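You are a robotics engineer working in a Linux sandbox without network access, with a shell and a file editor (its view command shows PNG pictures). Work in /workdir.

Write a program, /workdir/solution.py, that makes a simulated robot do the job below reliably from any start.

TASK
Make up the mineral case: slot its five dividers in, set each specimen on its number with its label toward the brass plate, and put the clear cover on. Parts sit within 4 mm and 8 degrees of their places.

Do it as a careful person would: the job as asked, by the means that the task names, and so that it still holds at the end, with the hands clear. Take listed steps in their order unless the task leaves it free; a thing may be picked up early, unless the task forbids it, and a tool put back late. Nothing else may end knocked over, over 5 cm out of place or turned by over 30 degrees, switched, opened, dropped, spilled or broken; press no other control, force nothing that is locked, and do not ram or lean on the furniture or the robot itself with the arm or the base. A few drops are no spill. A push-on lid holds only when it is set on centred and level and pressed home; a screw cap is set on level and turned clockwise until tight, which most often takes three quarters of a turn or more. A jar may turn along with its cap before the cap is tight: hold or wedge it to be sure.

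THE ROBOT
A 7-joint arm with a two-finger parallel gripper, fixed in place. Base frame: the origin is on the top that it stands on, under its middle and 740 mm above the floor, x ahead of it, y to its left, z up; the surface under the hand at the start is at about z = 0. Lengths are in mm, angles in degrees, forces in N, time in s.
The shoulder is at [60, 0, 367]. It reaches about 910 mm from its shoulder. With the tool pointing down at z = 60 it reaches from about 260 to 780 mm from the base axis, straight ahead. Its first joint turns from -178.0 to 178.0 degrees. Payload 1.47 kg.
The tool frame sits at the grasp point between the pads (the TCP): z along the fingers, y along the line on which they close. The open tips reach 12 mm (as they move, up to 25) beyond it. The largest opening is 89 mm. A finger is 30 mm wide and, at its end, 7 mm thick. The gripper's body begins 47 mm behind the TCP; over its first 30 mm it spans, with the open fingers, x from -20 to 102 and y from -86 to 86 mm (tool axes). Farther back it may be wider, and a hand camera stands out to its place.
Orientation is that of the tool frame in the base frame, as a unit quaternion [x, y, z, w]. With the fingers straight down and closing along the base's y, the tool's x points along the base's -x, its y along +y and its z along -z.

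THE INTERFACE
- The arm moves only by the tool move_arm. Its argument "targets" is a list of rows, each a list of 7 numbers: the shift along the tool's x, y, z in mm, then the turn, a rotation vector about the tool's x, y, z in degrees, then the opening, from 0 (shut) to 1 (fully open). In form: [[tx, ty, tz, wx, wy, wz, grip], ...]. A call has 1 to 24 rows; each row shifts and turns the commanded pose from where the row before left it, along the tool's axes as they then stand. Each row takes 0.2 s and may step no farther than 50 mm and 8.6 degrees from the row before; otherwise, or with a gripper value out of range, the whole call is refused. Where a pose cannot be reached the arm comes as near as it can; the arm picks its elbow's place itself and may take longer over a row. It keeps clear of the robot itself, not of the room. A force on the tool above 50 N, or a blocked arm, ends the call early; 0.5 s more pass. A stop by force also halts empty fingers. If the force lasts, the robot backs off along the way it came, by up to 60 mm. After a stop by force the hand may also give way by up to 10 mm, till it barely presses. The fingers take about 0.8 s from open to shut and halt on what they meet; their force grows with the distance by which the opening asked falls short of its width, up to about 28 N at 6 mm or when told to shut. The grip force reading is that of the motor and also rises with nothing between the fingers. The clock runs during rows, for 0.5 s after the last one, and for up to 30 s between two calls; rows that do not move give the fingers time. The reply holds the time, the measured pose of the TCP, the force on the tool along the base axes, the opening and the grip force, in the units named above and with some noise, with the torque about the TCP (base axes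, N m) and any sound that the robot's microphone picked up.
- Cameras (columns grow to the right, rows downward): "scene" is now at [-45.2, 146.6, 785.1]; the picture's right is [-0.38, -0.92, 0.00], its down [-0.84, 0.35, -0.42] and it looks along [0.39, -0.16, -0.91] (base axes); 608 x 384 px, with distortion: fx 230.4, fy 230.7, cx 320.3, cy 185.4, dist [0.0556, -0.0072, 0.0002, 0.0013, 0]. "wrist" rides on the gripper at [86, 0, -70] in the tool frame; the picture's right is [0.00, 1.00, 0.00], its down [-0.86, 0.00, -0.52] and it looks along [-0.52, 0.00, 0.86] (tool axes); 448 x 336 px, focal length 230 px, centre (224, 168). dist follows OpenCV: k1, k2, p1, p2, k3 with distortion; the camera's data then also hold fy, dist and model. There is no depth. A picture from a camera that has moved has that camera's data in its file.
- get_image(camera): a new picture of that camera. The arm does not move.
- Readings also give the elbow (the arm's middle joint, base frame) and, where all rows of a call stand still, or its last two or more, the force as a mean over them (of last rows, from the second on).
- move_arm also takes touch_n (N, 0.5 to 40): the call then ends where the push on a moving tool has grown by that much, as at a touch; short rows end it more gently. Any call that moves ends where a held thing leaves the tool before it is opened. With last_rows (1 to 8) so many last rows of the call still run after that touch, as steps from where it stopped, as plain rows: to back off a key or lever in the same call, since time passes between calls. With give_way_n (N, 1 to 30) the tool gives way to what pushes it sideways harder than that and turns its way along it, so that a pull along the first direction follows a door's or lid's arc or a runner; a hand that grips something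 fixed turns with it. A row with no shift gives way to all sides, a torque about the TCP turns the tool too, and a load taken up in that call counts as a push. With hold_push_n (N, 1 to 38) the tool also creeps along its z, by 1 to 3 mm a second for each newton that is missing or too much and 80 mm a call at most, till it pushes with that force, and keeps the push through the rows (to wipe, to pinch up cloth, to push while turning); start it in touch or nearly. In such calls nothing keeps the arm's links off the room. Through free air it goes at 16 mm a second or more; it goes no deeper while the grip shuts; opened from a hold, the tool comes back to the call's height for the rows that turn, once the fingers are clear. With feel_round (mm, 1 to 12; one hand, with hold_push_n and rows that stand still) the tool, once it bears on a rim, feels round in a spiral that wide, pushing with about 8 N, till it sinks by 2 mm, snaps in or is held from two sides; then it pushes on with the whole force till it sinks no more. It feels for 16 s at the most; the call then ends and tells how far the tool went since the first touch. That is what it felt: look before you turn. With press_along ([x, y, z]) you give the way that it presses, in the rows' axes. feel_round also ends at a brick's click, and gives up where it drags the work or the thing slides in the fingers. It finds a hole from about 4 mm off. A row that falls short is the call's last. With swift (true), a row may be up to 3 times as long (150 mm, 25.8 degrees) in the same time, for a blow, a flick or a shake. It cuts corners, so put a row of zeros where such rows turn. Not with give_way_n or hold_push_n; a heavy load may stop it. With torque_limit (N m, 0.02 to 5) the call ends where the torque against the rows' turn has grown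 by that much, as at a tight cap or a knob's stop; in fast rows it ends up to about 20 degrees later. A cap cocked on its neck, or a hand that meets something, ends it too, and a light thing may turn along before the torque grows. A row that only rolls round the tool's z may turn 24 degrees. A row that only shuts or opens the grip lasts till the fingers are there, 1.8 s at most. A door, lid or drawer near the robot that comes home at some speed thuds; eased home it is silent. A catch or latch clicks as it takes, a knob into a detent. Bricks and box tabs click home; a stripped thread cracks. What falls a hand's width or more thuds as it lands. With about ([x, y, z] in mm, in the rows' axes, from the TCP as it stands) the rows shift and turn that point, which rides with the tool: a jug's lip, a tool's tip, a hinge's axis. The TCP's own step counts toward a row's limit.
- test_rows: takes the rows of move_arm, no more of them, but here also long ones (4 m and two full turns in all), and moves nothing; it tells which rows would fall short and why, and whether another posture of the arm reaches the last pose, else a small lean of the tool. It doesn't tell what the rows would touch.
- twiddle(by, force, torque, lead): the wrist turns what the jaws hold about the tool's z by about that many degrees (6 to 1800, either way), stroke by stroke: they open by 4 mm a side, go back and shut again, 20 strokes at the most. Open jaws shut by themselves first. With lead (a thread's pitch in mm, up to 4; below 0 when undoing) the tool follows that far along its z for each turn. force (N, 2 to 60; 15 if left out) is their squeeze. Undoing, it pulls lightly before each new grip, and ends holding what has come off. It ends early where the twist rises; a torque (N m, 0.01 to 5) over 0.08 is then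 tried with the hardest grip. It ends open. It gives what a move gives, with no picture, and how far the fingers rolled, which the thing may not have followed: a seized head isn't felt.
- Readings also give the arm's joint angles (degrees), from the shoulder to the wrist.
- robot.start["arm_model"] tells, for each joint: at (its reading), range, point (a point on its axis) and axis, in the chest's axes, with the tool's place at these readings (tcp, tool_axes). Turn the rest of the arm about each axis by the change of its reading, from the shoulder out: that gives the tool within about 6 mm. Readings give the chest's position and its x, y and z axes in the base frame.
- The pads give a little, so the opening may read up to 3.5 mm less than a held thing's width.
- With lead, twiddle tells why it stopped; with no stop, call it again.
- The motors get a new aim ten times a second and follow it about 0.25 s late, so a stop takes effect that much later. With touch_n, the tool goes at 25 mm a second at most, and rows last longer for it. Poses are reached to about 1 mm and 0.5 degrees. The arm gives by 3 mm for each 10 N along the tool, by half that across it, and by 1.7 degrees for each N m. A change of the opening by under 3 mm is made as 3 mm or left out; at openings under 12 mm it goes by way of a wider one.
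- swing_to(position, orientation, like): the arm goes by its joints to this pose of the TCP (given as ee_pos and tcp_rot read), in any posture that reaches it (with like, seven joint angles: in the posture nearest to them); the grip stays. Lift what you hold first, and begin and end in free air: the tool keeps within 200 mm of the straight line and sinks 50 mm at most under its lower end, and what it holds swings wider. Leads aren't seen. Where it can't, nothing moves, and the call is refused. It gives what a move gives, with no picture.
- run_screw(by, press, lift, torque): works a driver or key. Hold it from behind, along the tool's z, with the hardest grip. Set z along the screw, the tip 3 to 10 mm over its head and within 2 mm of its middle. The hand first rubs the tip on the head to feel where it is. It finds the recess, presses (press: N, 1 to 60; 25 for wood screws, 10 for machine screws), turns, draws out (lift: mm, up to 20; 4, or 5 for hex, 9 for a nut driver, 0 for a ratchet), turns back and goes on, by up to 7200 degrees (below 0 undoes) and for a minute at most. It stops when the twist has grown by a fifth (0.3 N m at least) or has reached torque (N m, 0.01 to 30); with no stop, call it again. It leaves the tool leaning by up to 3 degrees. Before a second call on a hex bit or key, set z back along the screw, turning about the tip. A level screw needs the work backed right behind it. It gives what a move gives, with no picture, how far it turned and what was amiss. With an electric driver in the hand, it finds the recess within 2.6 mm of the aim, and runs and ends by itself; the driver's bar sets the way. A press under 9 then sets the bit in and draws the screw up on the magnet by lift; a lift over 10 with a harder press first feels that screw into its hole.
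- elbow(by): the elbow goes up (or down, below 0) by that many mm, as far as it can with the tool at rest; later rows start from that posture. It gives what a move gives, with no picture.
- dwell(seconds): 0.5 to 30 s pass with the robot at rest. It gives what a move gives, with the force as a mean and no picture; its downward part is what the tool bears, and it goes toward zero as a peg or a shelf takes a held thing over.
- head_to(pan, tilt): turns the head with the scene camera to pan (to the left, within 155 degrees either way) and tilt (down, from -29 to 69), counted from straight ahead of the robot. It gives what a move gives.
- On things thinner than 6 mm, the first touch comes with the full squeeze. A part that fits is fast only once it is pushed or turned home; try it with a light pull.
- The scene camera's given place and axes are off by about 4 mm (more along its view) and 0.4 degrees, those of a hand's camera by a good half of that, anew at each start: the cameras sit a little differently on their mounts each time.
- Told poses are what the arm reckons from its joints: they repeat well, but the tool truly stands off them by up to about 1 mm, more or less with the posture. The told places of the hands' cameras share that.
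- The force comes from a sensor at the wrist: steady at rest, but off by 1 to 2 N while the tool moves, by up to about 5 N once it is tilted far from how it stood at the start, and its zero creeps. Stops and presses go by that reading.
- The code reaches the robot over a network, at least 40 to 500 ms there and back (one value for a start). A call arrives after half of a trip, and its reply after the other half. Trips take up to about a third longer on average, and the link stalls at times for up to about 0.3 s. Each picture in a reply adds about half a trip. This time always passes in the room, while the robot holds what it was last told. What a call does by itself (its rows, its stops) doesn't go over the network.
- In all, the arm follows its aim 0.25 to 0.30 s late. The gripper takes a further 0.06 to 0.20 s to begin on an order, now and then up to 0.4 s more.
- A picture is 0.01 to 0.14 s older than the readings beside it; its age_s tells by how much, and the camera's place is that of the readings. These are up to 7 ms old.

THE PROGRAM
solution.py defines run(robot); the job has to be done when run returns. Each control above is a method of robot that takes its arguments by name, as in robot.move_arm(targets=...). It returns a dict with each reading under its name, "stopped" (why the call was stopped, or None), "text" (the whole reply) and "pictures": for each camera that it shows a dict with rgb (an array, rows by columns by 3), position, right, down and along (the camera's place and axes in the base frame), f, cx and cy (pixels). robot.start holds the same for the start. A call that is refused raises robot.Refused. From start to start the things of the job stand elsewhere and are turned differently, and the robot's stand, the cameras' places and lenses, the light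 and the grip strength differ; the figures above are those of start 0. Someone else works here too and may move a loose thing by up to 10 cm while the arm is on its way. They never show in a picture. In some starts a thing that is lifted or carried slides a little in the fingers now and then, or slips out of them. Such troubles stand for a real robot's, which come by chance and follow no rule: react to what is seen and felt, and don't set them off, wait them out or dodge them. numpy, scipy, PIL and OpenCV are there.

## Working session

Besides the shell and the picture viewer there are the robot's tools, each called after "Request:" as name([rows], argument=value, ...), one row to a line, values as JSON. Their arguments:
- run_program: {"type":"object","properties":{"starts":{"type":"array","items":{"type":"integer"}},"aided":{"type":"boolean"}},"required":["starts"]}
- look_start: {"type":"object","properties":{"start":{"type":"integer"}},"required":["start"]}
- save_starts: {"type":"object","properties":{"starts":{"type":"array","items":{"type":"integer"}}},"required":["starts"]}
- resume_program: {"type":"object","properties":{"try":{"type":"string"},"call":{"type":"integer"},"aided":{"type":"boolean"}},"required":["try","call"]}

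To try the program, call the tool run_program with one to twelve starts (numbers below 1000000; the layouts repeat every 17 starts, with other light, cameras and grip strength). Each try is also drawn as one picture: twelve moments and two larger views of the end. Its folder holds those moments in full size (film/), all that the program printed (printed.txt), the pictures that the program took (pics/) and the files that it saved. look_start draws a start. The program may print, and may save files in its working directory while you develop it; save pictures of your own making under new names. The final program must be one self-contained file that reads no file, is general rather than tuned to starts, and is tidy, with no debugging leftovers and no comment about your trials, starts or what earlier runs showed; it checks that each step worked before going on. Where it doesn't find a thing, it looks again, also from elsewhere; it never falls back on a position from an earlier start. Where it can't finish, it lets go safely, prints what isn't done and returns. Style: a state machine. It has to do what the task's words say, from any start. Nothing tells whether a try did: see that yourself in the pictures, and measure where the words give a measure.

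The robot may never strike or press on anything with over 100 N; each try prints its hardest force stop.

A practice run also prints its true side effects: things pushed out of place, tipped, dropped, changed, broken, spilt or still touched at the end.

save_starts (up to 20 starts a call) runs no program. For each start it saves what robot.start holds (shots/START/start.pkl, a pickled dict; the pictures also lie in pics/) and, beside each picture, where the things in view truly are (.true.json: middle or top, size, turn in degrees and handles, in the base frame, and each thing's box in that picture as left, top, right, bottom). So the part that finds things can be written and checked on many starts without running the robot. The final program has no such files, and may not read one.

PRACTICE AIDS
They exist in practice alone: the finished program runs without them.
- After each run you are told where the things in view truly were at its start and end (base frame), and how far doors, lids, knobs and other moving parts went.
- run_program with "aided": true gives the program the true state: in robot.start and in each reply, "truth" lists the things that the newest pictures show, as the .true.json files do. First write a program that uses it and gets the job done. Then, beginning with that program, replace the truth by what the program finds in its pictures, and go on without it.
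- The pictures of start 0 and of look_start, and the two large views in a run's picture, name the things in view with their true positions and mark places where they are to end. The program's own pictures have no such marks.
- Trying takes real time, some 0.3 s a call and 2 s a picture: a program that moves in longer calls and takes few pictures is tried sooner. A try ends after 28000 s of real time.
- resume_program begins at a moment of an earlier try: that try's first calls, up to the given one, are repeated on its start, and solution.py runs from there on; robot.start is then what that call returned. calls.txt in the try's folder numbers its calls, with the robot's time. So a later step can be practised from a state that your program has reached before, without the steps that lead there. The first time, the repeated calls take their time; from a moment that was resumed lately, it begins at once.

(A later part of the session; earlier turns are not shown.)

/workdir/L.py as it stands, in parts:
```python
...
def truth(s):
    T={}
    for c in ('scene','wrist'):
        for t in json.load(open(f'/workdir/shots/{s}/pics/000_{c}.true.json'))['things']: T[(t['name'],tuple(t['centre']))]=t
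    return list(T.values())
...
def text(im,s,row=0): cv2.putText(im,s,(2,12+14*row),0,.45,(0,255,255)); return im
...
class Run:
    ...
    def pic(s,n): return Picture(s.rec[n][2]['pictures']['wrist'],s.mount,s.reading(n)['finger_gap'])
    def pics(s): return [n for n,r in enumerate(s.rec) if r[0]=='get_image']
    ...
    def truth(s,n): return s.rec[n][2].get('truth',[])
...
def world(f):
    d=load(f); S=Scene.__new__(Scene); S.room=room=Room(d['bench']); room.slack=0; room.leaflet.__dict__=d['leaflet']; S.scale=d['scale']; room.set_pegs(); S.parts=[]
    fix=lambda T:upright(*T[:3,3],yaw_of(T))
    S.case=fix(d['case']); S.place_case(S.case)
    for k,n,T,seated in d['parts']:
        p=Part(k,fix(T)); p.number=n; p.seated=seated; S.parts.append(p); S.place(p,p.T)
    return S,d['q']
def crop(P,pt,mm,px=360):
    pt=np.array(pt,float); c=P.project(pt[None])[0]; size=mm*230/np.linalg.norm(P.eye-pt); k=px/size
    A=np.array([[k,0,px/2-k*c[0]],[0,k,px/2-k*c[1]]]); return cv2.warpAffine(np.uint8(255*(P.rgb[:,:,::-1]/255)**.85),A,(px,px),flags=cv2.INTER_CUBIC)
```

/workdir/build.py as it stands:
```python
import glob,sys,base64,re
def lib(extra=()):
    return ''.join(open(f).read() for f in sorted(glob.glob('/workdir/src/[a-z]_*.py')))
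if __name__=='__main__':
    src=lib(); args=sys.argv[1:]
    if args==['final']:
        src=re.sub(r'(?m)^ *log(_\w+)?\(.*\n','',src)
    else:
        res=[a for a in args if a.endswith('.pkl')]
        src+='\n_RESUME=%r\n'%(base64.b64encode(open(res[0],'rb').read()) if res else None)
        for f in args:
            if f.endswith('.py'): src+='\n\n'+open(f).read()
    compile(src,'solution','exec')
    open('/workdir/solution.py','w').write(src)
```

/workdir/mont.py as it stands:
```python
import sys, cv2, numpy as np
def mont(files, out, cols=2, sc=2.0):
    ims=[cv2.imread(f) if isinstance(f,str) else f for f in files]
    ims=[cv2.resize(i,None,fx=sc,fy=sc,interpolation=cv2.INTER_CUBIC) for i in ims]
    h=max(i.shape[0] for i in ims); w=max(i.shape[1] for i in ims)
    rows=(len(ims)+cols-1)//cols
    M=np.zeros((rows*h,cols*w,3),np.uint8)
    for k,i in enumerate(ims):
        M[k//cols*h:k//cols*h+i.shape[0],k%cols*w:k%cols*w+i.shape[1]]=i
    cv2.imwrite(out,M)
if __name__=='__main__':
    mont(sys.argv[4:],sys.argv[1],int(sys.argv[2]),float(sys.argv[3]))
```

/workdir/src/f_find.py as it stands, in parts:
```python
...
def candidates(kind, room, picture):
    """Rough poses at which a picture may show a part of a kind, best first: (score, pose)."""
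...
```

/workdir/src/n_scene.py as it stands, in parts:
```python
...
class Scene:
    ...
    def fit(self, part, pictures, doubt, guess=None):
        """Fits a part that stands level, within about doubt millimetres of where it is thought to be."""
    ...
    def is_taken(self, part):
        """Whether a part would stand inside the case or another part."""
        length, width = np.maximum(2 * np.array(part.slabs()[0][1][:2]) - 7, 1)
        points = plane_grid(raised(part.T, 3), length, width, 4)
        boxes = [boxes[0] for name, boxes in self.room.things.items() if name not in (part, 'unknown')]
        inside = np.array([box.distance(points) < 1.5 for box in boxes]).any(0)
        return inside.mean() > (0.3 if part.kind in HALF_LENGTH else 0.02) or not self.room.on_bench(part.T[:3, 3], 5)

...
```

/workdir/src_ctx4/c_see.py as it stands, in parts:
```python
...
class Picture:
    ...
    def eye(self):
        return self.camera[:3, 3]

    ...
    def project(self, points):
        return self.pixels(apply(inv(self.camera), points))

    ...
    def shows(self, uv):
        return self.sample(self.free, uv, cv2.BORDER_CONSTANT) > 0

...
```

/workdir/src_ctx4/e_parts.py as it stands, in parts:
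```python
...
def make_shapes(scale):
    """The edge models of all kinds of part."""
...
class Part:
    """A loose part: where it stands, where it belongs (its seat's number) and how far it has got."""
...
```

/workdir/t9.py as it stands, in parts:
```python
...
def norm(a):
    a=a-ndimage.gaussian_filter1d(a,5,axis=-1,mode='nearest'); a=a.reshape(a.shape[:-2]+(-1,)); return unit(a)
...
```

```bash
cd /workdir && cat src/f_find.py; cat src/b_room.py
```

```text
# ---------------------------------------------------------------- finding things

MAT = (-450, -170, 450, 170)


def find_bench(pictures):
    """The bench's frame from the outline of its mat, which is bluer than the wood around it: (score, pose)."""
    step = 8.0
    grid = plane_grid(upright(300, 0, -4), 1700, 2100, step)
    total, count = 0, 0
    for picture in pictures:
        colour, seen = picture.flatten(grid)
        seen &= ~PLATE.hides(picture.eye, grid)
        slope, inner = slopes(colour[..., 2] - colour[..., 0], seen, 1.0, 0.04)
        total, count = total + slope, count + inner
    slope = (total / np.maximum(count, 1)[..., None]).astype(np.float32)
    sides = sides_of(oblong(*MAT))
    sides[2:3] = [((450, 170), (210, 170)), ((-210, 170), (-450, 170))]

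    def best_at(yaw):
        robot = -grid @ rot(2, yaw)
        allowed = (np.abs(robot[..., 0]) < WALL_SIDE - 80) & (robot[..., 1] < -150) & (robot[..., 1] > BENCH_FRONT - 80)
        score = np.where(allowed, outline_scores(slope, sides, yaw, step), -1)
        at = np.unravel_index(np.argmax(score), score.shape)
        return score[at], yaw, at

    _, yaw, _ = max(map(best_at, np.arange(-180, 180, 2.5)))
    score, yaw, at = max(map(best_at, yaw + np.arange(-2, 2.1, 0.5)))
    return score, upright(*grid[at], yaw)


def leaflet_middle(room, pictures):
    """How far along the bench the leaflet stands, by where its pale paper begins and ends."""
    step, band, width = 4, 7, 100
    grid = plane_grid(room.bench @ upright(0, LEAFLET_FOOT, 0) @ pose(rot(0, LEAFLET_SLOPE)) @ pose(p=(0, 60, 0)), 800, 70, step)
    total, count = 0, 0
    for picture in pictures:
        colour, seen = picture.flatten(grid)
        pale, seen = np.percentile(colour.min(-1), 65, axis=0), seen.mean(0) > 0.7
        seen = ndimage.minimum_filter1d(seen, 2 * band + 1)
        rise = ndimage.correlate1d(pale, np.r_[-np.ones(band), 0, np.ones(band)] / band, mode='nearest')
        total, count = total + np.clip(rise, -0.8, 0.8) * seen, count + seen
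    rise = total / np.maximum(count, 1)
    score = ndimage.maximum_filter1d(rise, 7)[:-width] + ndimage.maximum_filter1d(-rise, 7)[width:]
    return (np.argmax(ndimage.gaussian_filter1d(score, 2)) - len(score) // 2) * step


def fit_room(room, pictures):
    """Sets the bench and the leaflet by their edges in pictures; returns the quality of the bench's fit."""
    mat = Shape(patch_edges(oblong(*MAT), 0, EITHER), (), 25)
    bench = Fit(mat, room.bench, pictures, (12, 12, 0, 0, 0, 1.5), hiders=(PLATE, COLUMN, room.leaflet))
    room.bench, fits = bench.T, []
    foot = room.bench @ upright(leaflet_middle(room, pictures), LEAFLET_FOOT, 0)
    for width in range(380, 421, 8):
        rise = LEAFLET_RATIO * width * rot(0, LEAFLET_SLOPE)[:, 1]
        left, right = np.array([(-width / 2, 0, 0), (width / 2, 0, 0)])
        board = Shape([(a, b, UP, UP, UNSEEN, BRIGHTER) for a, b in
                       ((left + 0.6 * rise, left), (left, right), (right, right + 0.6 * rise))], (), 20, contrast=0.12)
        for yaw in (-4, 0, 4):
            fit = Fit(board, foot @ upright(0, 0, 0, yaw), pictures, (8, 10, 0, 0, 0, 1.5))
            fits.append((fit.quality, width, fit.T))
    _, width, foot = max(fits, key=lambda fit: fit[0])
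    log('leaflet', _, width, (inv(room.bench) @ foot)[:2, 3], yaw_of(inv(room.bench) @ foot), leaflet_middle(room, pictures))
    room.set_leaflet(foot, width + 14)
    return bench.quality


def bench_grid(room, picture, height, step, reach):
    """A level grid over the part of the bench within reach of the spot that a picture looks at."""
    sight = picture.camera[:3, :3] @ (0, -0.1, 1)
    spot = picture.eye + sight * (room.table - picture.eye[2]) / min(sight[2], -0.3)
    u, v, _ = apply(inv(room.bench), spot)
    low = np.maximum((u - reach, v - reach), (-WALL_SIDE - 20, BENCH_FRONT - 20))
    high = np.maximum(np.minimum((u + reach, v + reach), (WALL_SIDE + 20, WALL_BACK + 20)), low + 100)
    return plane_grid(room.bench @ upright(*(low + high) / 2, height), *(high - low), step)


def candidates(kind, room, picture):
    """Rough poses at which a picture may show a part of a kind, best first: (score, pose)."""
    distance = picture.eye[2] - room.table
    height = {'case': FLOOR, 'specimen': BASE_HEIGHT, 'cover': KNOB_TOP}.get(kind, DIVIDER_HEIGHT)
    step = np.clip(distance / 300, 1.0, 1.5) * (2 if kind == 'case' else 1)
    grid = bench_grid(room, picture, height, step, distance + 30)
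    colour, seen = picture.flatten(grid, room)
    seen &= room.on_bench(grid, -15)
    light = colour.mean(2)
    if kind == 'case':
        sides = sides_of(oblong(*PLINTH), False) + sides_of(oblong(*WELL))
        found = peaks(slopes(light, seen, 1.3, 0.03)[0], sides, range(0, 360, 3), grid, 0.15, 60)
    elif kind == 'specimen':
        h = BASE_HALF
        sides = sides_of(oblong(*LABEL)) + [((h, -8), (h, h))[::-1], ((h, h), (-h, h))[::-1], ((-h, h), (-h, -8))[::-1]]
        sides += [((19, -10), (-19, -10))]
        found = peaks(slopes(light, seen, 1.0, 0.1)[0], sides, range(0, 360, 10), grid, 0.25, 14)
    elif kind == 'cover':
        yellow = (colour[..., 0] + colour[..., 1]) / 2 - colour[..., 2]
        found = peaks(slopes(yellow, seen, 1.0, 0.08)[0], sides_of(circle(KNOB_RADIUS)), [0], grid, 0.4, 14)
    else:
        half, t = HALF_LENGTH[kind], 2.0
        sides = sides_of(oblong(-half, -t, half, t))
        for end in (-half - 18, half + 3):
            sides += sides_of(oblong(end, -t, end + 15, t), False)[::2]
        warm = light + 0.5 * (colour[..., 0] - colour[..., 2])
        found = peaks(slopes(warm, seen, 0.8, 0.05)[0], sides, np.arange(0, 180, 140 / half), grid, 0.25, 8)
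    return [(score, raised(T, -height)) for score, T in found]


def digit_spots(picture, case):
    """Where the centres of the digits on the case's floor lie in a picture: {index: pixel}."""
    step = 0.4
    grid = plane_grid(raised(case, FLOOR), 260, 116, step)
    uv = picture.project(grid)
    light = picture.sample(picture.rgb.mean(2), uv)
    paper = cv2.morphologyEx(cv2.GaussianBlur(light, (0, 0), 2), cv2.MORPH_CLOSE,
                             cv2.getStructuringElement(cv2.MORPH_ELLIPSE, (35, 35)))
    ink = 1 - light / (paper + 1)
    unseen = ~picture.shows(uv) | PLATE.hides(picture.eye, grid)
    _, labels, stats, centres = cv2.connectedComponentsWithStats(((ink > 0.3) | unseen).astype(np.uint8))
    places, area = (centres - (np.array(ink.shape[::-1]) - 1) / 2) * step, stats[:, 4] * step ** 2
    digit_like = (area > 40) & (area < 420) & (stats[:, 2:4].max(1) * step < 36)
    spots = {}
    for index, place in enumerate(DIGITS):
        blobs = np.flatnonzero(digit_like & (np.abs(places - place).max(1) < 15))
        if 1 <= len(blobs) <= (2 if index == 9 else 1) and area[blobs].sum() > 110:
            mask = cv2.dilate(np.isin(labels, blobs).astype(np.uint8), np.ones((7, 7))) > 0
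            weight = np.clip((ink / np.percentile(ink[mask], 85) - 0.15) / 0.85, 0, 1) * mask
            centre = (grid * weight[..., None]).sum((0, 1)) / weight.sum()
            if not unseen[mask].any() and np.linalg.norm(apply(inv(case), centre)[:2] - place) < 9:
                spots[index] = picture.project(centre)
    return spots


def digit_outlines(pictures, case, scale):
    """The outlines of the digits on the case's floor, with the ink to their left."""
    step = 0.25
    grid = plane_grid(raised(case, FLOOR), 224 * scale, 80 * scale, step * scale)
    inks = []
    for picture in pictures:
        uv = picture.project(grid)
        light = picture.sample(picture.rgb.mean(2), uv, method=cv2.INTER_CUBIC)
        paper = cv2.morphologyEx(cv2.GaussianBlur(light, (0, 0), 3), cv2.MORPH_CLOSE, np.ones((45, 45)))
        inks.append(np.ma.array(1 - light / (paper + 1), mask=~picture.shows(uv) | PLATE.hides(picture.eye, grid)))
    ink = np.ma.median(np.ma.stack(inks), axis=0).filled(0)
    contours, _ = cv2.findContours(np.uint8(ink > 0.47 * np.percentile(ink, 97)), cv2.RETR_LIST, cv2.CHAIN_APPROX_NONE)
    return [(cv2.approxPolyDP(contour, 1.4, True)[::-1, 0] - (np.array(ink.shape[::-1]) - 1) / 2) * step
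            for contour in contours if 20 < cv2.contourArea(contour) * step ** 2 < 700]


def calibrate(pictures, case, table=None):
    """The camera's true seat on the hand, the case's pose and its scale from the digits in several pictures.

    table is the table's height if that has been felt. Gives (mount, case, scale, typical miss in pixels).
    """
    views = [(picture, digit_spots(picture, case)) for picture in pictures]
    views = [(picture, list(spots), np.array(list(spots.values()))) for picture, spots in views if len(spots) >= 5]
    if len(views) < 2:
        return None
    digits = np.c_[DIGITS, np.full(10, FLOOR)]
    doubt = np.r_[2.5, 2.5, 4, 0.25, 0.25, 0.25, 20, 20, 8, 5, 0.03, np.tile([0.3] * 3 + [0.03] * 3, len(views))]

    def misses(x):
        points = apply(case @ upright(*x[6:10]), digits * (1 + x[10]))
        return np.concatenate([picture.pixels(apply(inv(picture.told @ from_vector(x[:6]) @ from_vector(own)),
                                                    points[index])) - spots
                               for (picture, index, spots), own in zip(views, x[11:].reshape(-1, 6))]).ravel()

    def residuals(x):
        felt = 0 if table is None else (case[2, 3] + x[8] - table) / 0.3
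        return np.r_[misses(x) / 0.08, x / doubt, felt]

    x = least_squares(residuals, np.zeros(len(doubt)), loss='soft_l1', x_scale=doubt).x
    return from_vector(x[:6]), case @ upright(*x[6:10]), 1 + x[10], np.median(np.abs(misses(x)))


def likeness(picture, T, scale):
    """How like each mineral the specimen at a pose looks, by its label's text and its crystal's colour."""
    grid = plane_grid(T @ pose(p=(0, LABEL_Y * scale, BASE_HEIGHT * scale)), 37.6 * scale, 7.2 * scale, 0.25 * scale)
    uv = picture.project(grid)
    crystal = Box(T, *slab((-11, -4, 11, 14), BASE_HEIGHT, 34))
    seen = picture.shows(uv) & ~crystal.hides(picture.eye, grid) & ~PLATE.hides(picture.eye, grid)
    if seen.mean() < 0.6:
        return np.zeros(len(MINERALS))
    label = picture.sample(picture.rgb, uv)
    light = cv2.GaussianBlur(label.mean(2), (0, 0), 1.5)
    lit = cv2.GaussianBlur(cv2.morphologyEx(light, cv2.MORPH_CLOSE, np.ones((29, 17))), (0, 0), 4)
    ink, weight = (cv2.resize(np.float32(image), (38, 3), interpolation=cv2.INTER_AREA) for image in (-light / (lit + 4), seen))
    prints = np.concatenate([ink[None], np.array([list(text) for _, _, text in MINERALS], float).reshape(-1, 3, 38)])
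    weight = (weight > 0.9) + 1e-6
    trend = ndimage.gaussian_filter1d(prints * weight, 5, mode='nearest') / ndimage.gaussian_filter1d(weight, 5, mode='nearest')
    prints = unit(((prints - trend) * weight).reshape(len(prints), -1) + 1e-9)
    body = picture.sample(picture.rgb, picture.project(plane_grid(T @ pose(p=(0, CRYSTAL_Y, 30)), 10, 8, 1)))
    red, green, blue = np.log((np.median(body.reshape(-1, 3), 0) + 4) / (np.percentile(label[seen], 80, axis=0) + 4))
    off = (np.array([red - green, green - blue, (red + green + blue) / 3]) - [tint for _, tint, _ in MINERALS]) / (0.12, 0.12, 0.5)
    return prints[1:] @ prints[0] * seen.mean() ** 0.5 - 0.06 * np.minimum(np.linalg.norm(off, axis=1), 5)


def clear_best(scores):
    """The number (from 0) of the mineral that these likenesses name; None if in doubt."""
    second, best = np.sort(scores)[-2:]
    return int(np.argmax(scores)) if best > 0.42 and best - second > 0.17 else None


def ends_sharply(pictures, kind, T, scale):
    """Whether a divider's bright top runs its whole length and no farther, as far as that can be seen."""
    half = HALF_LENGTH[kind] * scale
    stretches = [(a, a + 0.4 * half) for a in half * np.array([-0.95, -0.5, 0.1, 0.55])]
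    stretches += [(-half - 14, -half - 3), (half + 3, half + 14)]
    for picture in pictures:
        grid = np.array([[[(x, y, DIVIDER_HEIGHT * scale) for x in np.linspace(*stretch, 9)] for y in (-4, 0, 4)]
                         for stretch in stretches])
        colour, seen = picture.flatten(apply(T, grid))
        warm = np.median(colour.mean(-1) + 0.5 * (colour[..., 0] - colour[..., 2]), axis=-1)
        ridge, seen = warm[:, 1] - np.maximum(warm[:, 0], warm[:, 2]), seen.all((1, 2))
        if seen[:4].any():
            typical = np.median(ridge[:4][seen[:4]])
            if (ridge[:4][seen[:4]] < 0.2 * typical).any() or (ridge[4:][seen[4:]] > 0.6 * typical).any():
                return False
    return True


# ---------------------------------------------------------------- keeping clear of things

OWN_MARGIN = 17.0       # what the arm keeps from the robot's own stand
ROOM_MARGIN = 12.0      # ... and from the walls and the leaflet
WALL_SIDE, WALL_BACK, BENCH_FRONT = 600.0, 378.0, -420.0    # from the middle of the mat
LEAFLET_FOOT, LEAFLET_SLOPE, LEAFLET_RATIO = 178.0, 61.5, 0.74
PEGS = [(x, y) for x in (-90, -30, 30, 90) for y in (65, 125)] + [(-100, 18), (100, 18)]    # the mat's divider stands


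class Box:
    def __init__(self, T, low, high):
        low, high = np.asarray(low, float), np.asarray(high, float)
        self.T, self.half = T @ pose(p=(low + high) / 2), (high - low) / 2
        extent = np.abs(self.T[:3, :3]) @ self.half
        self.low, self.high = self.T[:3, 3] - extent, self.T[:3, 3] + extent

    def distance(self, points):
        d = np.abs((points - self.T[:3, 3]) @ self.T[:3, :3]) - self.half
        return np.linalg.norm(np.maximum(d, 0), axis=-1) + np.minimum(d.max(-1), 0)

    def hides(self, eye, points):
        """Which points lie behind the box as seen from the eye."""
        back = inv(self.T)
        start = apply(back, eye)
        ray = apply(back, points) - start
        ray = np.where(np.abs(ray) < 1e-6, 1e-6, ray)
        a, b = (-self.half - start) / ray, (self.half - start) / ray
        enter, leave = np.minimum(a, b).max(-1), np.maximum(a, b).min(-1)
        return (enter < leave) & (enter < 1) & (leave > 0)


PLATE = Box(np.eye(4), (-135, -135, 70), (135, 195, 100))
COLUMN = Box(np.eye(4), (10, -55, 100), (110, 55, 420))


def post_distance(points, x, y, top, radius):
    above = np.maximum(points[..., 2] - top, 0)
    return np.sqrt((points[..., 0] - x) ** 2 + (points[..., 1] - y) ** 2 + above ** 2) - radius


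def stand_distance(points):
    return np.minimum(PLATE.distance(points), post_distance(points, SHOULDER[0], 0, SHOULDER[2], 50))


def pole_distance(points):
    return post_distance(points, -100, 160, 850, 32)


class Room:
    """The bench with its walls and leaflet, and the loose things on it as lists of boxes by name.

    slack is extra room left to the walls and the leaflet while their places are known only roughly.
    """

    def __init__(self, bench):
        self.bench, self.slack, self.things = bench, 60.0, {}
        self.pegs = []
        self.set_leaflet(bench @ upright(0, LEAFLET_FOOT, 0), 420)

    @property
    def table(self):
        return self.bench[2, 3]

    def set_pegs(self):
        self.pegs = [Box(self.bench @ upright(x, y, 0), (-9, -9, 0), (9, 9, 6)) for x, y in PEGS]

    def set_leaflet(self, foot, width):
        board = foot @ pose(rot(0, LEAFLET_SLOPE))
        self.leaflet = Box(board, (-width / 2, 0, -200), (width / 2, LEAFLET_RATIO * width, 0))

    def fixed_distance(self, points):
        local = apply(inv(self.bench), points)
        walls = np.minimum(WALL_SIDE - np.abs(local[..., 0]), WALL_BACK - local[..., 1])
        return np.minimum(walls, self.leaflet.distance(points)) - self.slack

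    def on_bench(self, points, inset=0.0):
        """Which points lie over the open top of the bench."""
        level = np.concatenate([points[..., :2], np.full(points.shape[:-1] + (1,), self.table + 5)], -1)
        return ((self.fixed_distance(level) + self.slack > inset) & (np.hypot(points[..., 0], points[..., 1]) > 115)
                & (apply(inv(self.bench), points)[..., 1] > BENCH_FRONT + inset))

    def things_distance(self, points, ignore=()):
        """Distance to the nearest loose thing or the table, exact up to 40 mm."""
        nearest = points[..., 2] - self.table
        low = nearest < 125
        close = points[low]
        if len(close):
            best, first, last = nearest[low], close.min(0) - 40, close.max(0) + 40
            for name, boxes in [('pegs', self.pegs), *self.things.items()]:
                for box in () if name in ignore else boxes:
                    if (box.low < last).all() and (box.high > first).all():
                        best = np.minimum(best, box.distance(close))
            nearest[low] = best
        return nearest

    def solids(self, part, points):
        """The boxes near these points that other things fill entirely."""
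        first, last = points.reshape(-1, 3).min(0), points.reshape(-1, 3).max(0)
        return [box for name, boxes in self.things.items() if name not in (part, 'unknown')
                for box in (boxes if name == 'case' else boxes[:1]) if (box.low < last).all() and (box.high > first).all()]

    def hand_clearance(self, R, p, gap, margin, ignore=(), load=None):
        """Room to spare around the hand and its load at tool poses; margin is asked from loose things."""
        spheres = hand_spheres(round(gap * 2) / 2)
        points = np.einsum('nij,mj->nmi', R, spheres[:, :3]) + p[:, None]
        spare = np.minimum(np.minimum(stand_distance(points), pole_distance(points)) - OWN_MARGIN,
                           self.fixed_distance(points) - ROOM_MARGIN)
        spare = (np.minimum(spare, self.things_distance(points, ignore) - margin) - spheres[:, 3]).min(1)
        if load is not None:
            points = np.einsum('nij,mj->nmi', R, load) + p[:, None]
            loose = self.things_distance(points, ignore)
            hard = np.minimum(stand_distance(points), self.fixed_distance(points))
            spare = np.minimum(spare, np.minimum(loose - margin, hard - min(margin, 3)).min(1))
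        return spare

    def clearance_at(self, T, gap, margin, ignore=(), load=None):
        return self.hand_clearance(T[None, :3, :3], T[None, :3, 3], gap, margin, ignore, load)[0]

    def arm_clearance(self, q):
        R, p = link_frames(q)
        link = ARM_SPHERES[:, 0].astype(int)
        points = np.einsum('nmij,mj->nmi', R[:, link], ARM_SPHERES[:, 1:4]) + p[:, link]
        spare = np.minimum(self.fixed_distance(points) - ROOM_MARGIN, points[..., 2] - self.table - 72)
        spare = np.minimum(spare, pole_distance(points) - OWN_MARGIN)
        near = points[:, ARM_NEAR_HAND:]
        spare[:, ARM_NEAR_HAND:] = np.minimum(spare[:, ARM_NEAR_HAND:], stand_distance(near) - OWN_MARGIN)
        spare = (spare - ARM_SPHERES[:, 4]).min(1)
        for wrist, housing, least in WRIST_TO_SHOULDER:
            spare = np.minimum(spare, np.linalg.norm(p[:, 4] + R[:, 4] @ wrist - p[:, 1] - R[:, 1] @ housing, axis=1) - least)
        return spare

    def hidden(self, eye, points):
        return PLATE.hides(eye, points) | COLUMN.hides(eye, points) | self.leaflet.hides(eye, points)

    def posture(self, poses, near=None):
        """The easiest posture for the first pose from which the others are reached too: (cost, angles) or None."""
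        q = postures(poses[0])
        if not len(q):
            return None
        cost = strain(q) + (0 if near is None else np.abs(q - near).sum(1) / 250)
        best = np.argsort(cost)[:90]
        q, cost = q[best], cost[best]
        spare = self.arm_clearance(q)
        q, cost, spare = q[spare > 0], cost[spare > 0], spare[spare > 0]
        if not len(q):
            return None
        now = q
        for T in poses[1:]:
            now, reached = follow(now, T)
            reached &= ((now > LIMITS[:, 0] + 2) & (now < LIMITS[:, 1] - 2)).all(1)
            spare = np.minimum(spare, np.where(reached, self.arm_clearance(now), -1))
            cost = np.maximum(cost, strain(now))
        cost = np.where(spare > 0, cost + np.maximum(0, 20 - spare) / 8, np.inf)
        best = np.argmin(cost)
        return (cost[best], q[best]) if np.isfinite(cost[best]) else None

    def leg_is_clear(self, a, b, gap, load, ups):
        """Whether the straight way in the joints between two postures is free and keeps a load upright.

        ups are the directions in the tool's axes that may point up. Only near the two ends may the arm be
        as close to things as it is there.
        """
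        q = np.linspace(a, b, int(np.abs(b - a).max() / 2.0) + 3)
        R, p = (frames[:, 7] for frames in link_frames(q))
        if load is not None and (R[:, 2] @ ups.T).max(1).min() < np.cos(np.radians(12)):
            return False
        travel = np.r_[0, np.cumsum(np.linalg.norm(np.diff(p, axis=0), axis=1))]

        def enough(spare, wanted):
            leaving = min(spare[0], wanted) - 1.5 + travel / 8
            arriving = min(spare[-1], wanted) - 1.5 + (travel[-1] - travel) / 8
            return (spare >= np.minimum(np.minimum(leaving, arriving), wanted)).all()

        return enough(self.arm_clearance(q), 10) and enough(self.hand_clearance(R, p, gap, 8, load=load), 6)

    def waypoints(self, start, goal, gap, load, spread, rng):
        """Free postures scattered by about spread millimetres along the way from start to goal."""
        A, B = tool_pose(start), tool_pose(goal)
        for share in np.clip(np.linspace(-0.3, 1.3, 28), 0, 1):
            q = start + share * (goal - start)
            q[1:6] += rng.random() * min(1, spread / 200) * (EASY_POSTURE - q[1:6])
            T = tool_pose(q)
            up = T[:3, :3] @ (A[2, :3] + share * (B[2, :3] - A[2, :3]))
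            T[:3, :3] = Rotation.align_vectors([UP], [up])[0].as_matrix() @ T[:3, :3]
            place = T[:3, 3] + rng.random() * (A[:3, 3] + share * (B[:3, 3] - A[:3, 3]) - T[:3, 3])
            to_middle = apply(self.bench, (0, -40, 0))[:2] - place[:2]
            outward = unit(place[:2] - SHOULDER[:2]) * max(0, 340 - np.linalg.norm(place[:2] - SHOULDER[:2]))
            pull = rng.random() * np.clip(outward + 0.5 * rng.random() * to_middle, -2 * spread, 2 * spread)
            T[:3, 3] = place + np.r_[pull + rng.normal(0, spread / 4, 2), rng.random() * spread]
            q, reached = follow(q + rng.normal(0, spread / 12, 7), T)
            if (reached[0] and (q > LIMITS[:, 0] + 3).all() and (q < LIMITS[:, 1] - 3).all()
                    and self.arm_clearance(q)[0] > 0 and self.clearance_at(T, gap, 8, load=load) > 0):
                yield q[0]

    def route(self, start, goal, gap, load=None, variant=0, spreads=(30, 60, 120, 200, 300, 300)):
        """Postures to pass on the way from start to goal, the goal included; None if no way is found."""
        A, B = tool_pose(start), tool_pose(goal)
        if self.clearance_at(B, gap, 0, load=load) < 0:
            return None
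        rng, ups = np.random.default_rng(variant), np.array([A[2, :3], B[2, :3]])
        nodes, clear = [start, goal], {(0, 1): False} if variant else {}
        for spread in (0, *spreads):
            nodes += self.waypoints(start, goal, gap, load, spread, rng) if spread else []
            height = link_frames(nodes)[1][:, 7, 2] * (0.02 if load is None else 0.15)
            costs = 25 + cdist(nodes, nodes) + height + height[:, None]
            for (i, j), free in clear.items():
                costs[i, j] = costs[j, i] = costs[i, j] * free
            for _ in range(250):
                way, following = [0], dijkstra(costs, indices=1, return_predecessors=True)[1]
                if following[0] < 0:
                    break
                while way[-1] != 1:
                    i, j = sorted((way[-1], following[way[-1]]))
                    if (i, j) not in clear:
                        clear[i, j] = self.leg_is_clear(nodes[i], nodes[j], gap, load, ups)
                    if not clear[i, j]:
                        costs[i, j] = costs[j, i] = 0
                        break
                    way.append(following[way[-1]])
                else:
                    return [nodes[k] for k in way[1:]]
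        return None
```

```bash
cd /workdir && cat L.py show.sh ev.py v3.py; ls runs | tail -30; ls runs/028_start123 | head -30
```

```text
import build, pickle, json, glob, sys, time
exec(compile(build.lib(),'lib','exec'))
from mont import mont
np.set_printoptions(precision=2,suppress=True,linewidth=200)
def show(colour): return np.clip(np.exp(colour)-6,0,255).astype(np.uint8)[::-1,:,::-1].copy()
def truth(s):
    T={}
    for c in ('scene','wrist'):
        for t in json.load(open(f'/workdir/shots/{s}/pics/000_{c}.true.json'))['things']: T[(t['name'],tuple(t['centre']))]=t
    return list(T.values())
def runs(): return sorted(glob.glob('/workdir/runs/*/pics.pkl'))[3:] if 0 else [f for f in sorted(glob.glob('/workdir/runs/*/pics.pkl')) if int(f.split('/')[-2][:3])>=9]
def load(f): return pickle.load(open(f,'rb'))
def name(f): return f.split('start')[1].split('/')[0]
def draw(P,shape,T,fit=None,size=80,px=320,centre=None):
    c=P.project(apply(T,shape.middle.mean(0) if centre is None else centre)[None])[0]; k=px/size
    A=np.array([[k,0,px/2-k*c[0]],[0,k,px/2-k*c[1]]]); im=cv2.warpAffine(np.uint8(255*(P.rgb[:,:,::-1]/255)**.75),A,(px,px),flags=cv2.INTER_CUBIC)
    idx=fit.pieces if fit is not None and fit.count else edge_evidence(shape,T,P,T,np.zeros(6),())[0]
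    ag=dict(zip(fit.pieces,fit.agree)) if fit is not None and fit.count else {}
    for i in idx:
        a,b=P.project(apply(T,[shape.middle[i]-.35*shape.half[i],shape.middle[i]+.35*shape.half[i]]))@A[:,:2].T+A[:,2]
        cv2.line(im,np.int32(a*16),np.int32(b*16),(0,255,0) if ag.get(i,1)>.4 else (0,0,255),1,cv2.LINE_AA,4)
    return im
def text(im,s,row=0): cv2.putText(im,s,(2,12+14*row),0,.45,(0,255,255)); return im
def cal(): return pickle.load(open('/workdir/cal.pkl','rb'))
import re
class Run:
    def __init__(s,d):
        s.d=d=glob.glob('/workdir/runs/'+d+'*')[0]; s.rec=sum((load(f) for f in sorted(glob.glob(d+'/rec*.pkl'))),[]); s.log=open(d+'/log.txt').read()
        s.states={int(f[-8:-4]):load(f) for f in sorted(glob.glob(d+'/state*.pkl'))}
        s.st=s.states[min(s.states)] if s.states else None
        s.mount=s.st['mount'] if s.st else np.eye(4)
    def state(s,n): return s.states[max([k for k in s.states if k<=n] or [min(s.states)])]
    def reading(s,n):
        while 'ee_pos' not in s.rec[n][2]: n-=1
        return s.rec[n][2]
    def tool(s,n): r=s.reading(n); return pose(Rotation.from_quat(r['tcp_rot']).as_matrix(),r['ee_pos'])
    def pic(s,n): return Picture(s.rec[n][2]['pictures']['wrist'],s.mount,s.reading(n)['finger_gap'])
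    def pics(s): return [n for n,r in enumerate(s.rec) if r[0]=='get_image']
    def calls(s,word): return [int(m) for m in re.findall(r'(?m)^\[(\d+)\] +'+word,s.log)]
    def truth(s,n): return s.rec[n][2].get('truth',[])
def log(*a): pass
def world(f):
    d=load(f); S=Scene.__new__(Scene); S.room=room=Room(d['bench']); room.slack=0; room.leaflet.__dict__=d['leaflet']; S.scale=d['scale']; room.set_pegs(); S.parts=[]
    fix=lambda T:upright(*T[:3,3],yaw_of(T))
    S.case=fix(d['case']); S.place_case(S.case)
    for k,n,T,seated in d['parts']:
        p=Part(k,fix(T)); p.number=n; p.seated=seated; S.parts.append(p); S.place(p,p.T)
    return S,d['q']
def crop(P,pt,mm,px=360):
    pt=np.array(pt,float); c=P.project(pt[None])[0]; size=mm*230/np.linalg.norm(P.eye-pt); k=px/size
    A=np.array([[k,0,px/2-k*c[0]],[0,k,px/2-k*c[1]]]); return cv2.warpAffine(np.uint8(255*(P.rgb[:,:,::-1]/255)**.85),A,(px,px),flags=cv2.INTER_CUBIC)
show () 
{ 
    awk -v a=$2 -v b=$3 '{n=substr($1,2)+0} n>=a&&n<=b' runs/$1*/log.txt | grep -v STATE | sed 's/  */ /g; s/\[ /[/g' | cut -c1-${4:-230}
}
import re,sys,glob
pat=re.compile("SETBACK|SLID|NOT IN|NO PLAN|no way|no route|refused|blocked|will not|Traceback|Error|touched|staged|found again|DONE|NOTE")
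for f in sorted(glob.glob('/workdir/runs/'+sys.argv[1]+'*/log.txt')):
    out=[];last=None;part=''
    for l in open(f):
        if '] plan' in l: part=re.sub(r'.*plan (specimen \d+ \(|a |the )?(\w+).*\n',r'\2',l)
        m=pat.search(l)
        if not m: continue
        k=m[0]; n=l.split(']')[0][1:]
        if k==last and k in('blocked','refused','no route'): out[-1]+='+'; continue
        last=k; rest=re.sub(' +',' ',l[m.end():].strip())
        if k=='SETBACK': rest='SLIP' if 'left the' in rest else rest[:45]; out.append(f'{n} {part} {rest}')
        elif k=='found again': out+=['found '+rest[:5]] if out or 'False' in rest else []
        elif k in('DONE','NO PLAN','Error','NOTE'): out.append(f'{n} {k} {rest[:160]}')
        else: out.append(f'{n} {part} {k}')
    print('==',f.split('/')[-2],'; '.join(out))
from L import *
ims=[]; crop='-c' in sys.argv
for a in sys.argv[1:]:
    if a=='-c': continue
    if 'start' in a: R=Run(a); continue
    im=np.uint8(255*(R.pic(int(a)).rgb[:,:,::-1]/255)**.75)
    if crop: im=cv2.resize(im[120:250,159:289],None,fx=2.5,fy=2.5,interpolation=cv2.INTER_CUBIC)
    ims.append(text(im.copy(),a))
mont(ims,'view/a.png',4 if crop else 3,1)
025_start116
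025_start117
025_start118
026_start11
027_start113
027_start127
027_start128
027_start129
028_start119
028_start120
028_start121
028_start122
028_start123
028_start124
028_start125
028_start126
028_start131
028_start132
028_start133
028_start135
029_start137
029_start138
029_start141
029_start145
029_start151
030_start139
030_start140
030_start154
030_start155
030_start168
calls.txt
film
film.png
log.txt
pics
printed.txt
rec0000.pkl
rec0150.pkl
rec0300.pkl
solution.py
state0068.pkl
state0087.pkl
state0106.pkl
state0125.pkl
state0144.pkl
state0163.pkl
state0165.pkl
state0184.pkl
state0204.pkl
state0224.pkl
state0243.pkl
state0262.pkl
state0281.pkl
state0300.pkl
state0320.pkl
state0340.pkl
state0362.pkl
state0372.pkl
state0391.pkl
state0393.pkl
```

```bash
cd /workdir && head -40 runs/030_start168/log.txt | cut -c1-200; grep -n "stop\|force" runs/030_start168/trace.txt | grep -v "touch\|push on" | cut -c1-260 | head
```

```text
[0] STATE survey_room 
[2] leaflet 0.69 388 [-60.2 172.1] 0.71 -60
[7] leaflet 0.51 396 [-76.8 179.2] 0.89 -72
[7] STATE survey_case 
[17] SETBACK the numbers in the case are not clear [394.1 112.8 302.8]
[17] STATE recover 
[18] STATE survey_case 
[26] leaflet 0.69 396 [-73.4 179.4] 0.92 -72
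[26] cal [ 0.8 -1.8 -7.6] [374.9 159.7  -7.9] 161.75 1.0005
[26] STATE search 
[47] rejected specimen [604.9 191.8  -7.8]
[56] rejected specimen [302.5   5.6  -7.8]
[66] rejected specimen [285.8  -7.5  -7.8]
[70] overview 470 [ 259.4 -350.8    4.2] ['specimen', 'cover', 'short']
[84] overview 470 [831.3 237.2   4.2] ['specimen', 'short']
[90] overview 470 [537.8 509.    4.2] ['short']
[94]   found again True a short divider [400.4 228.3  -7.8] [-192.6  196.3   -0.8   -0.4    0.     0. ]
[94] STATE feel_table 
[98] felt -6.80 seen -7.85 [ 0.5 -0.2  0.8] 18.00
[99] leaflet 0.70 396 [-73.  179.4] 0.92 -72
[99] cal [ 0.8 -1.5 -8.7] [374.8 159.8  -6.9] 161.64 1.0012
[99]   a long divider [443.1 -23.   -6.9] -129.80 1 [1.1 1.  0.1 0.2 0.  0. ]
[99]   specimen 3 (calcite) [ 307.7 -158.1   -6.9] 123.50 1 [ 0.7 -0.1  0.1  0.5  0.   0. ]
[99]   specimen 9 (corundum) [646.7  69.1  -6.9] 142.50 1 [0.7 1.1 0.1 0.5 0.  0. ]
[99]   specimen 10 (diamond) [749.5 185.7  -6.9] -88.90 1 [0.5 0.7 0.1 0.1 0.  0. ]
[99]   specimen 2 (gypsum) [655.4 263.2  -6.9] -36.70 1 [0.4 1.2 0.6 0.3 0.  0. ]
[99]   specimen 8 (topaz) [547.3 269.   -6.9] -162.70 1 [0.3 1.  0.1 0.3 0.  0. ]
[99]   a short divider [507.4 -75.   -6.9] -60.30 1 [ 0.4  1.   0.1 -0.3  0.   0. ]
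[99]   a short divider [ 412.7 -172.5   -6.9] -55.50 1 [0.7 0.5 0.1 0.5 0.  0. ]
[99]   specimen 1 (talc) [  31.5 -234.8   -6.9] 129.10 1 [ 0.5 -0.8  0.6  0.1  0.   0. ]
[99]   specimen 6 (feldspar) [223.1 -66.3  -6.9] 5.40 1 [0.1 0.7 0.6 0.4 0.  0. ]
[99]   specimen 4 (fluorite) [292.6  -5.5  -6.9] -40.10 1 [ 0.6  0.5  0.1 -0.1  0.   0. ]
[99]   the cover [ 319.9 -317.6   -6.9] -39.80 2 [0.9 0.4 0.1 0.2 0.  0. ]
[99]   a short divider [558.9 -28.7  -6.9] -31.10 1 [-0.1  0.3  0.1 -0.1  0.   0. ]
[99]   specimen 7 (quartz) [764.8 335.6  -6.9] -32.80 1 [-0.2  0.6  0.6  0.2  0.   0. ]
[99]   specimen 5 (apatite) [621.  189.3  -6.9] 83.30 1 [0.  0.3 0.6 0.3 0.  0. ]
[99]   a short divider [400.4 228.5  -6.9] -18.50 1 [-192.6  196.5    0.1   -0.5    0.     0. ]
[99] STATE choose 
[99] plan a short divider ((0, 0), 180, 10, 8) 2.20 True
[99] STATE approach a short divider
98:98 move_arm 183.8 [346.6, 331.5, 18.2] q [48, 34, 1, 133, -1, 13, 140] F [0.5, -0.2, 0.8] [0.02, 0.06, 0.0] gap 18.0 0.1 stopped in row 8: the force on the tool changed by as much as was asked; the commanded pos 
104:104 move_arm 195.2 [395.5, 230.0, 29.4] q [50, 30, -15, 143, -24, 2, 79] F [0.5, 0.5, 0.6] [-0.04, 0.09, -0.02] gap 13.9 0.0 stopped in row 3: the force on the tool changed by as much as was asked; the commanded pos 
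121:121 move_arm 232.9 [395.9, 230.4, 29.0] q [49, 30, -14, 143, -23, 3, 79] F [0.3, 0.2, 0.4] [-0.02, 0.05, -0.01] gap 14.5 0.1 stopped in row 3: the force on the tool changed by as much as was asked; the commanded pos 
138:138 move_arm 271.4 [396.6, 230.2, 29.4] q [49, 30, -14, 143, -24, 2, 79] F [0.1, 0.3, 0.9] [-0.02, 0.01, -0.01] gap 14.5 0.0 stopped in row 3: the force on the tool changed by as much as was asked; the commanded pos 
175:175 move_arm 350.3 [395.9, 229.6, 29.1] q [50, 30, -15, 143, -24, 2, 80] F [0.3, 0.2, 0.7] [0.0, 0.06, -0.01] gap 14.5 0.0 stopped in row 3: the force on the tool changed by as much as was asked; the commanded pos 
192:192 move_arm 387.8 [394.8, 230.8, 29.1] q [50, 30, -15, 143, -25, 2, 80] F [0.6, 0.1, 0.9] [0.0, 0.1, 0.0] gap 13.6 0.1 stopped in row 3: the force on the tool changed by as much as was asked; the commanded pos 
209:209 move_arm 427.6 [395.2, 230.2, 29.0] q [50, 30, -15, 143, -22, 3, 78] F [0.8, 0.3, 0.9] [-0.01, 0.1, -0.02] gap 13.6 0.1 stopped in row 3: the force on the tool changed by as much as was asked; the commanded pos 
226:226 move_arm 467.2 [394.8, 229.9, 29.1] q [49, 30, -14, 143, -23, 3, 79] F [0.4, -0.4, 0.5] [0.09, 0.06, 0.0] gap 13.6 0.0 stopped in row 3: the force on the tool changed by as much as was asked; the commanded pos 
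243:243 move_arm 505.2 [396.0, 230.2, 29.3] q [50, 30, -15, 143, -24, 2, 80] F [0.2, 0.0, 0.5] [0.03, 0.04, 0.0] gap 13.9 0.1 stopped in row 3: the force on the tool changed by as much as was asked; the commanded pos 
260:260 move_arm 542.8 [395.3, 230.4, 29.1] q [49, 30, -14, 143, -24, 3, 79] F [0.4, 0.1, 0.7] [-0.01, 0.04, -0.01] gap 13.9 0.1 stopped in row 3: the force on the tool changed by as much as was asked; the commanded pos 
```

```bash
cd /workdir && grep -n "stop" runs/030_start168/trace.txt | grep -v "changed by as much" | cut -c1-260 | head; cat runs/030_start168/printed.txt | tail -5; . ./show.sh; show 030_start168 99 125 200; python3 ev.py 030_start168 | cut -c1-1500
```

```text
277:277 move_arm 580.5 [395.9, 229.9, 29.3] q [50, 30, -14, 143, -23, 2, 79] F [0.1, -0.2, 1.3] [0.02, 0.03, 0.0] gap 13.6 0.6 stopped in row 3: the force on the tool passed its limit at 50 N (the readings are from af 
328:328 move_arm 692.8 [395.2, 230.2, 29.2] q [50, 30, -15, 143, -23, 2, 79] F [0.1, 0.0, 0.8] [0.05, 0.0, 0.0] gap 14.5 0.1 stopped in row 3: the force on the tool passed its limit at 50 N (the readings are from af 
413:413 move_arm 882.7 [394.2, 230.1, 29.1] q [50, 30, -15, 143, -23, 2, 79] F [0.1, -0.1, 0.7] [0.04, 0.03, 0.01] gap 13.6 0.1 stopped in row 3: the force on the tool passed its limit at 50 N (the readings are from af 
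Not done: short dividers (4 not in place), long divider (1 not in place), specimens (10 not in place), cover (1 not in place)
[99] leaflet 0.70 396 [-73. 179.4] 0.92 -72
[99] cal [0.8 -1.5 -8.7] [374.8 159.8 -6.9] 161.64 1.0012
[99] a long divider [443.1 -23. -6.9] -129.80 1 [1.1 1. 0.1 0.2 0. 0. ]
[99] specimen 3 (calcite) [307.7 -158.1 -6.9] 123.50 1 [0.7 -0.1 0.1 0.5 0. 0. ]
[99] specimen 9 (corundum) [646.7 69.1 -6.9] 142.50 1 [0.7 1.1 0.1 0.5 0. 0. ]
[99] specimen 10 (diamond) [749.5 185.7 -6.9] -88.90 1 [0.5 0.7 0.1 0.1 0. 0. ]
[99] specimen 2 (gypsum) [655.4 263.2 -6.9] -36.70 1 [0.4 1.2 0.6 0.3 0. 0. ]
[99] specimen 8 (topaz) [547.3 269. -6.9] -162.70 1 [0.3 1. 0.1 0.3 0. 0. ]
[99] a short divider [507.4 -75. -6.9] -60.30 1 [0.4 1. 0.1 -0.3 0. 0. ]
[99] a short divider [412.7 -172.5 -6.9] -55.50 1 [0.7 0.5 0.1 0.5 0. 0. ]
[99] specimen 1 (talc) [31.5 -234.8 -6.9] 129.10 1 [0.5 -0.8 0.6 0.1 0. 0. ]
[99] specimen 6 (feldspar) [223.1 -66.3 -6.9] 5.40 1 [0.1 0.7 0.6 0.4 0. 0. ]
[99] specimen 4 (fluorite) [292.6 -5.5 -6.9] -40.10 1 [0.6 0.5 0.1 -0.1 0. 0. ]
[99] the cover [319.9 -317.6 -6.9] -39.80 2 [0.9 0.4 0.1 0.2 0. 0. ]
[99] a short divider [558.9 -28.7 -6.9] -31.10 1 [-0.1 0.3 0.1 -0.1 0. 0. ]
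[99] specimen 7 (quartz) [764.8 335.6 -6.9] -32.80 1 [-0.2 0.6 0.6 0.2 0. 0. ]
[99] specimen 5 (apatite) [621. 189.3 -6.9] 83.30 1 [0. 0.3 0.6 0.3 0. 0. ]
[99] a short divider [400.4 228.5 -6.9] -18.50 1 [-192.6 196.5 0.1 -0.5 0. 0. ]
[99] plan a short divider ((0, 0), 180, 10, 8) 2.20 True
[102] standoff 0.56 26 [-0.6 -0.3 -0. 0. -0. 0. ] err [-193.3 196.4 0.1 -0.5 0. 0. ]
[104] touched on the way down [0.1 -0.2 -1.7] [0.5 0.5 0.6]
[104] SETBACK the fingers met something [395.5 230. 29.4]
[106] overview 330 [395.5 230. -6.9] ['short']
[108] overview 470 [270.5 -279.4 5.1] ['short']
[110] overview 470 [803.1 236. 5.1] ['short']
[112] overview 470 [538. 509.1 5.1] ['short']
[116] found again True a short divider [399.9 228.8 -6.9] [-193.1 196.8 0.1 -0.6 0. 0. ]
[116] plan a short divider ((0, 0), 180, 10, 8) 2.51 True
[119] standoff 0.65 26 [-0.5 -0.4 -0. 0. -0. 0. ] err [-193.7 196.6 0.1 -0.6 0. 0. ]
[121] touched on the way down [0.6 -0.7 -1.2] [0.3 0.2 0.4]
[121] SETBACK the fingers met something [395.9 230.4 29. ]
[123] overview 330 [395.9 230.4 -6.9] ['short']
[125] overview 470 [270.5 -279.4 5.1] ['short']
== 030_start168 17  the numbers in the case are not clear [394.1 ; found True ; 104 short touched; 104 short the fingers met something [395.5 230. 29.4]; found True ; 121 short touched; 121 short the fingers met something [395.9 230.4 29. ]; found True ; 138 short touched; 138 short the fingers met something [396.6 230.2 29.4]; found True ; 157 short the fingers have not shut on it [395.6 230.3 ; found True ; 175 short touched; 175 short the fingers met something [395.9 229.6 29.1]; found True ; 192 short touched; 192 short the fingers met something [394.8 230.8 29.1]; found True ; 209 short touched; 209 short the fingers met something [395.2 230.2 29. ]; found True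 ; 226 short touched; 226 short the fingers met something [394.8 229.9 29.1]; found True ; 243 short touched; 243 short the fingers met something [396. 230.2 29.3]; found True ; 260 short touched; 260 short the fingers met something [395.3 230.4 29.1]; found True ; 277 short touched; 277 short the fingers met something [395.9 229.9 29.3]; found True ; 294 short touched; 294 short the fingers met something [394.6 230.1 29.2]; found True ; 311 short touched; 311 short the fingers met something [396.1 230.7 28.9]; found True ; 328 short touched; 328 short the fingers met something [395.2 230.2 29.2]; found True ; 345 short touched; 345 short the fingers met something [394.8 230.4 29.3]; found True ; 362 short touched; 362 short the fingers met something [394.5 230.5 29. ]; found True ; 379 short touched; 379 short the
```

```bash
cd /workdir && cat > t40.py <<'E'
from L import *
R=Run('030_start168'); S,q=world(R.d+'/state0099.pkl'); S.shapes=make_shapes(S.scale)
T={}
for n in R.pics():
    if n>99: break
    for t in R.truth(n): T[t['name'],tuple(np.round(np.array(t['centre'])/10))]=t
for t in T.values():
    if 'short' in t['name']: print(t['name'],t['centre'],t['yaw'],t['tilt'])
known=[p.T[:3,3] for p in S.parts if p.kind=='short']
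t=max([t for t in T.values() if 'short' in t['name']],key=lambda t:min(np.linalg.norm(t['centre'][:2]-k[:2]) for k in known))
c=np.array(t['centre']); ims=[]
for n in R.pics():
    if n>116: break
    P=R.pic(n)
    if P.shows(P.project(c[None]))[0] and P.eye[2]>280:
        cs=candidates('short',S.room,P)
        k=[(i,round(s,2),T_) for i,(s,T_) in enumerate(cs) if np.linalg.norm(T_[:2,3]-c[:2])<15]
        out=[]
        for i,s,T_ in k:
            p=Part('short',T_); f=S.fit(p,[P],2.5); out.append((i,float(s),bool(S.is_taken(p)),round(float(f.quality),2),f.count))
        print(n,P.eye,out); ims.append(text(crop(P,c,200,300),str(n)))
mont(ims[:8],'view/a.png',4,1)
E
python3 t40.py
```

```text
short divider [559.0, -29.0, 2.0] -31.0 0
short divider [593.0, 32.0, 2.0] -18.0 0
short divider [507.0, -76.0, 2.0] -60.0 0
short divider [412.0, -173.0, 2.0] -56.0 0
2 [420.48  26.49 473.19] [(0, 0.6600000262260437, False, 0.64, 40)]
4 [670.22 256.51 473.19] [(1, 0.5799999833106995, False, 0.65, 41)]
72 [ 254.45 -348.09  480.99] []
92 [541.97 511.91 481.49] [(1, 0.44999998807907104, False, 0.67, 31)]
110 [ 265.31 -280.84  482.4 ] []
114 [543.65 510.99 482.19] [(1, 0.44999998807907104, False, 0.54, 35), (2, 0.44999998807907104, False, 0.67, 30)]
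```

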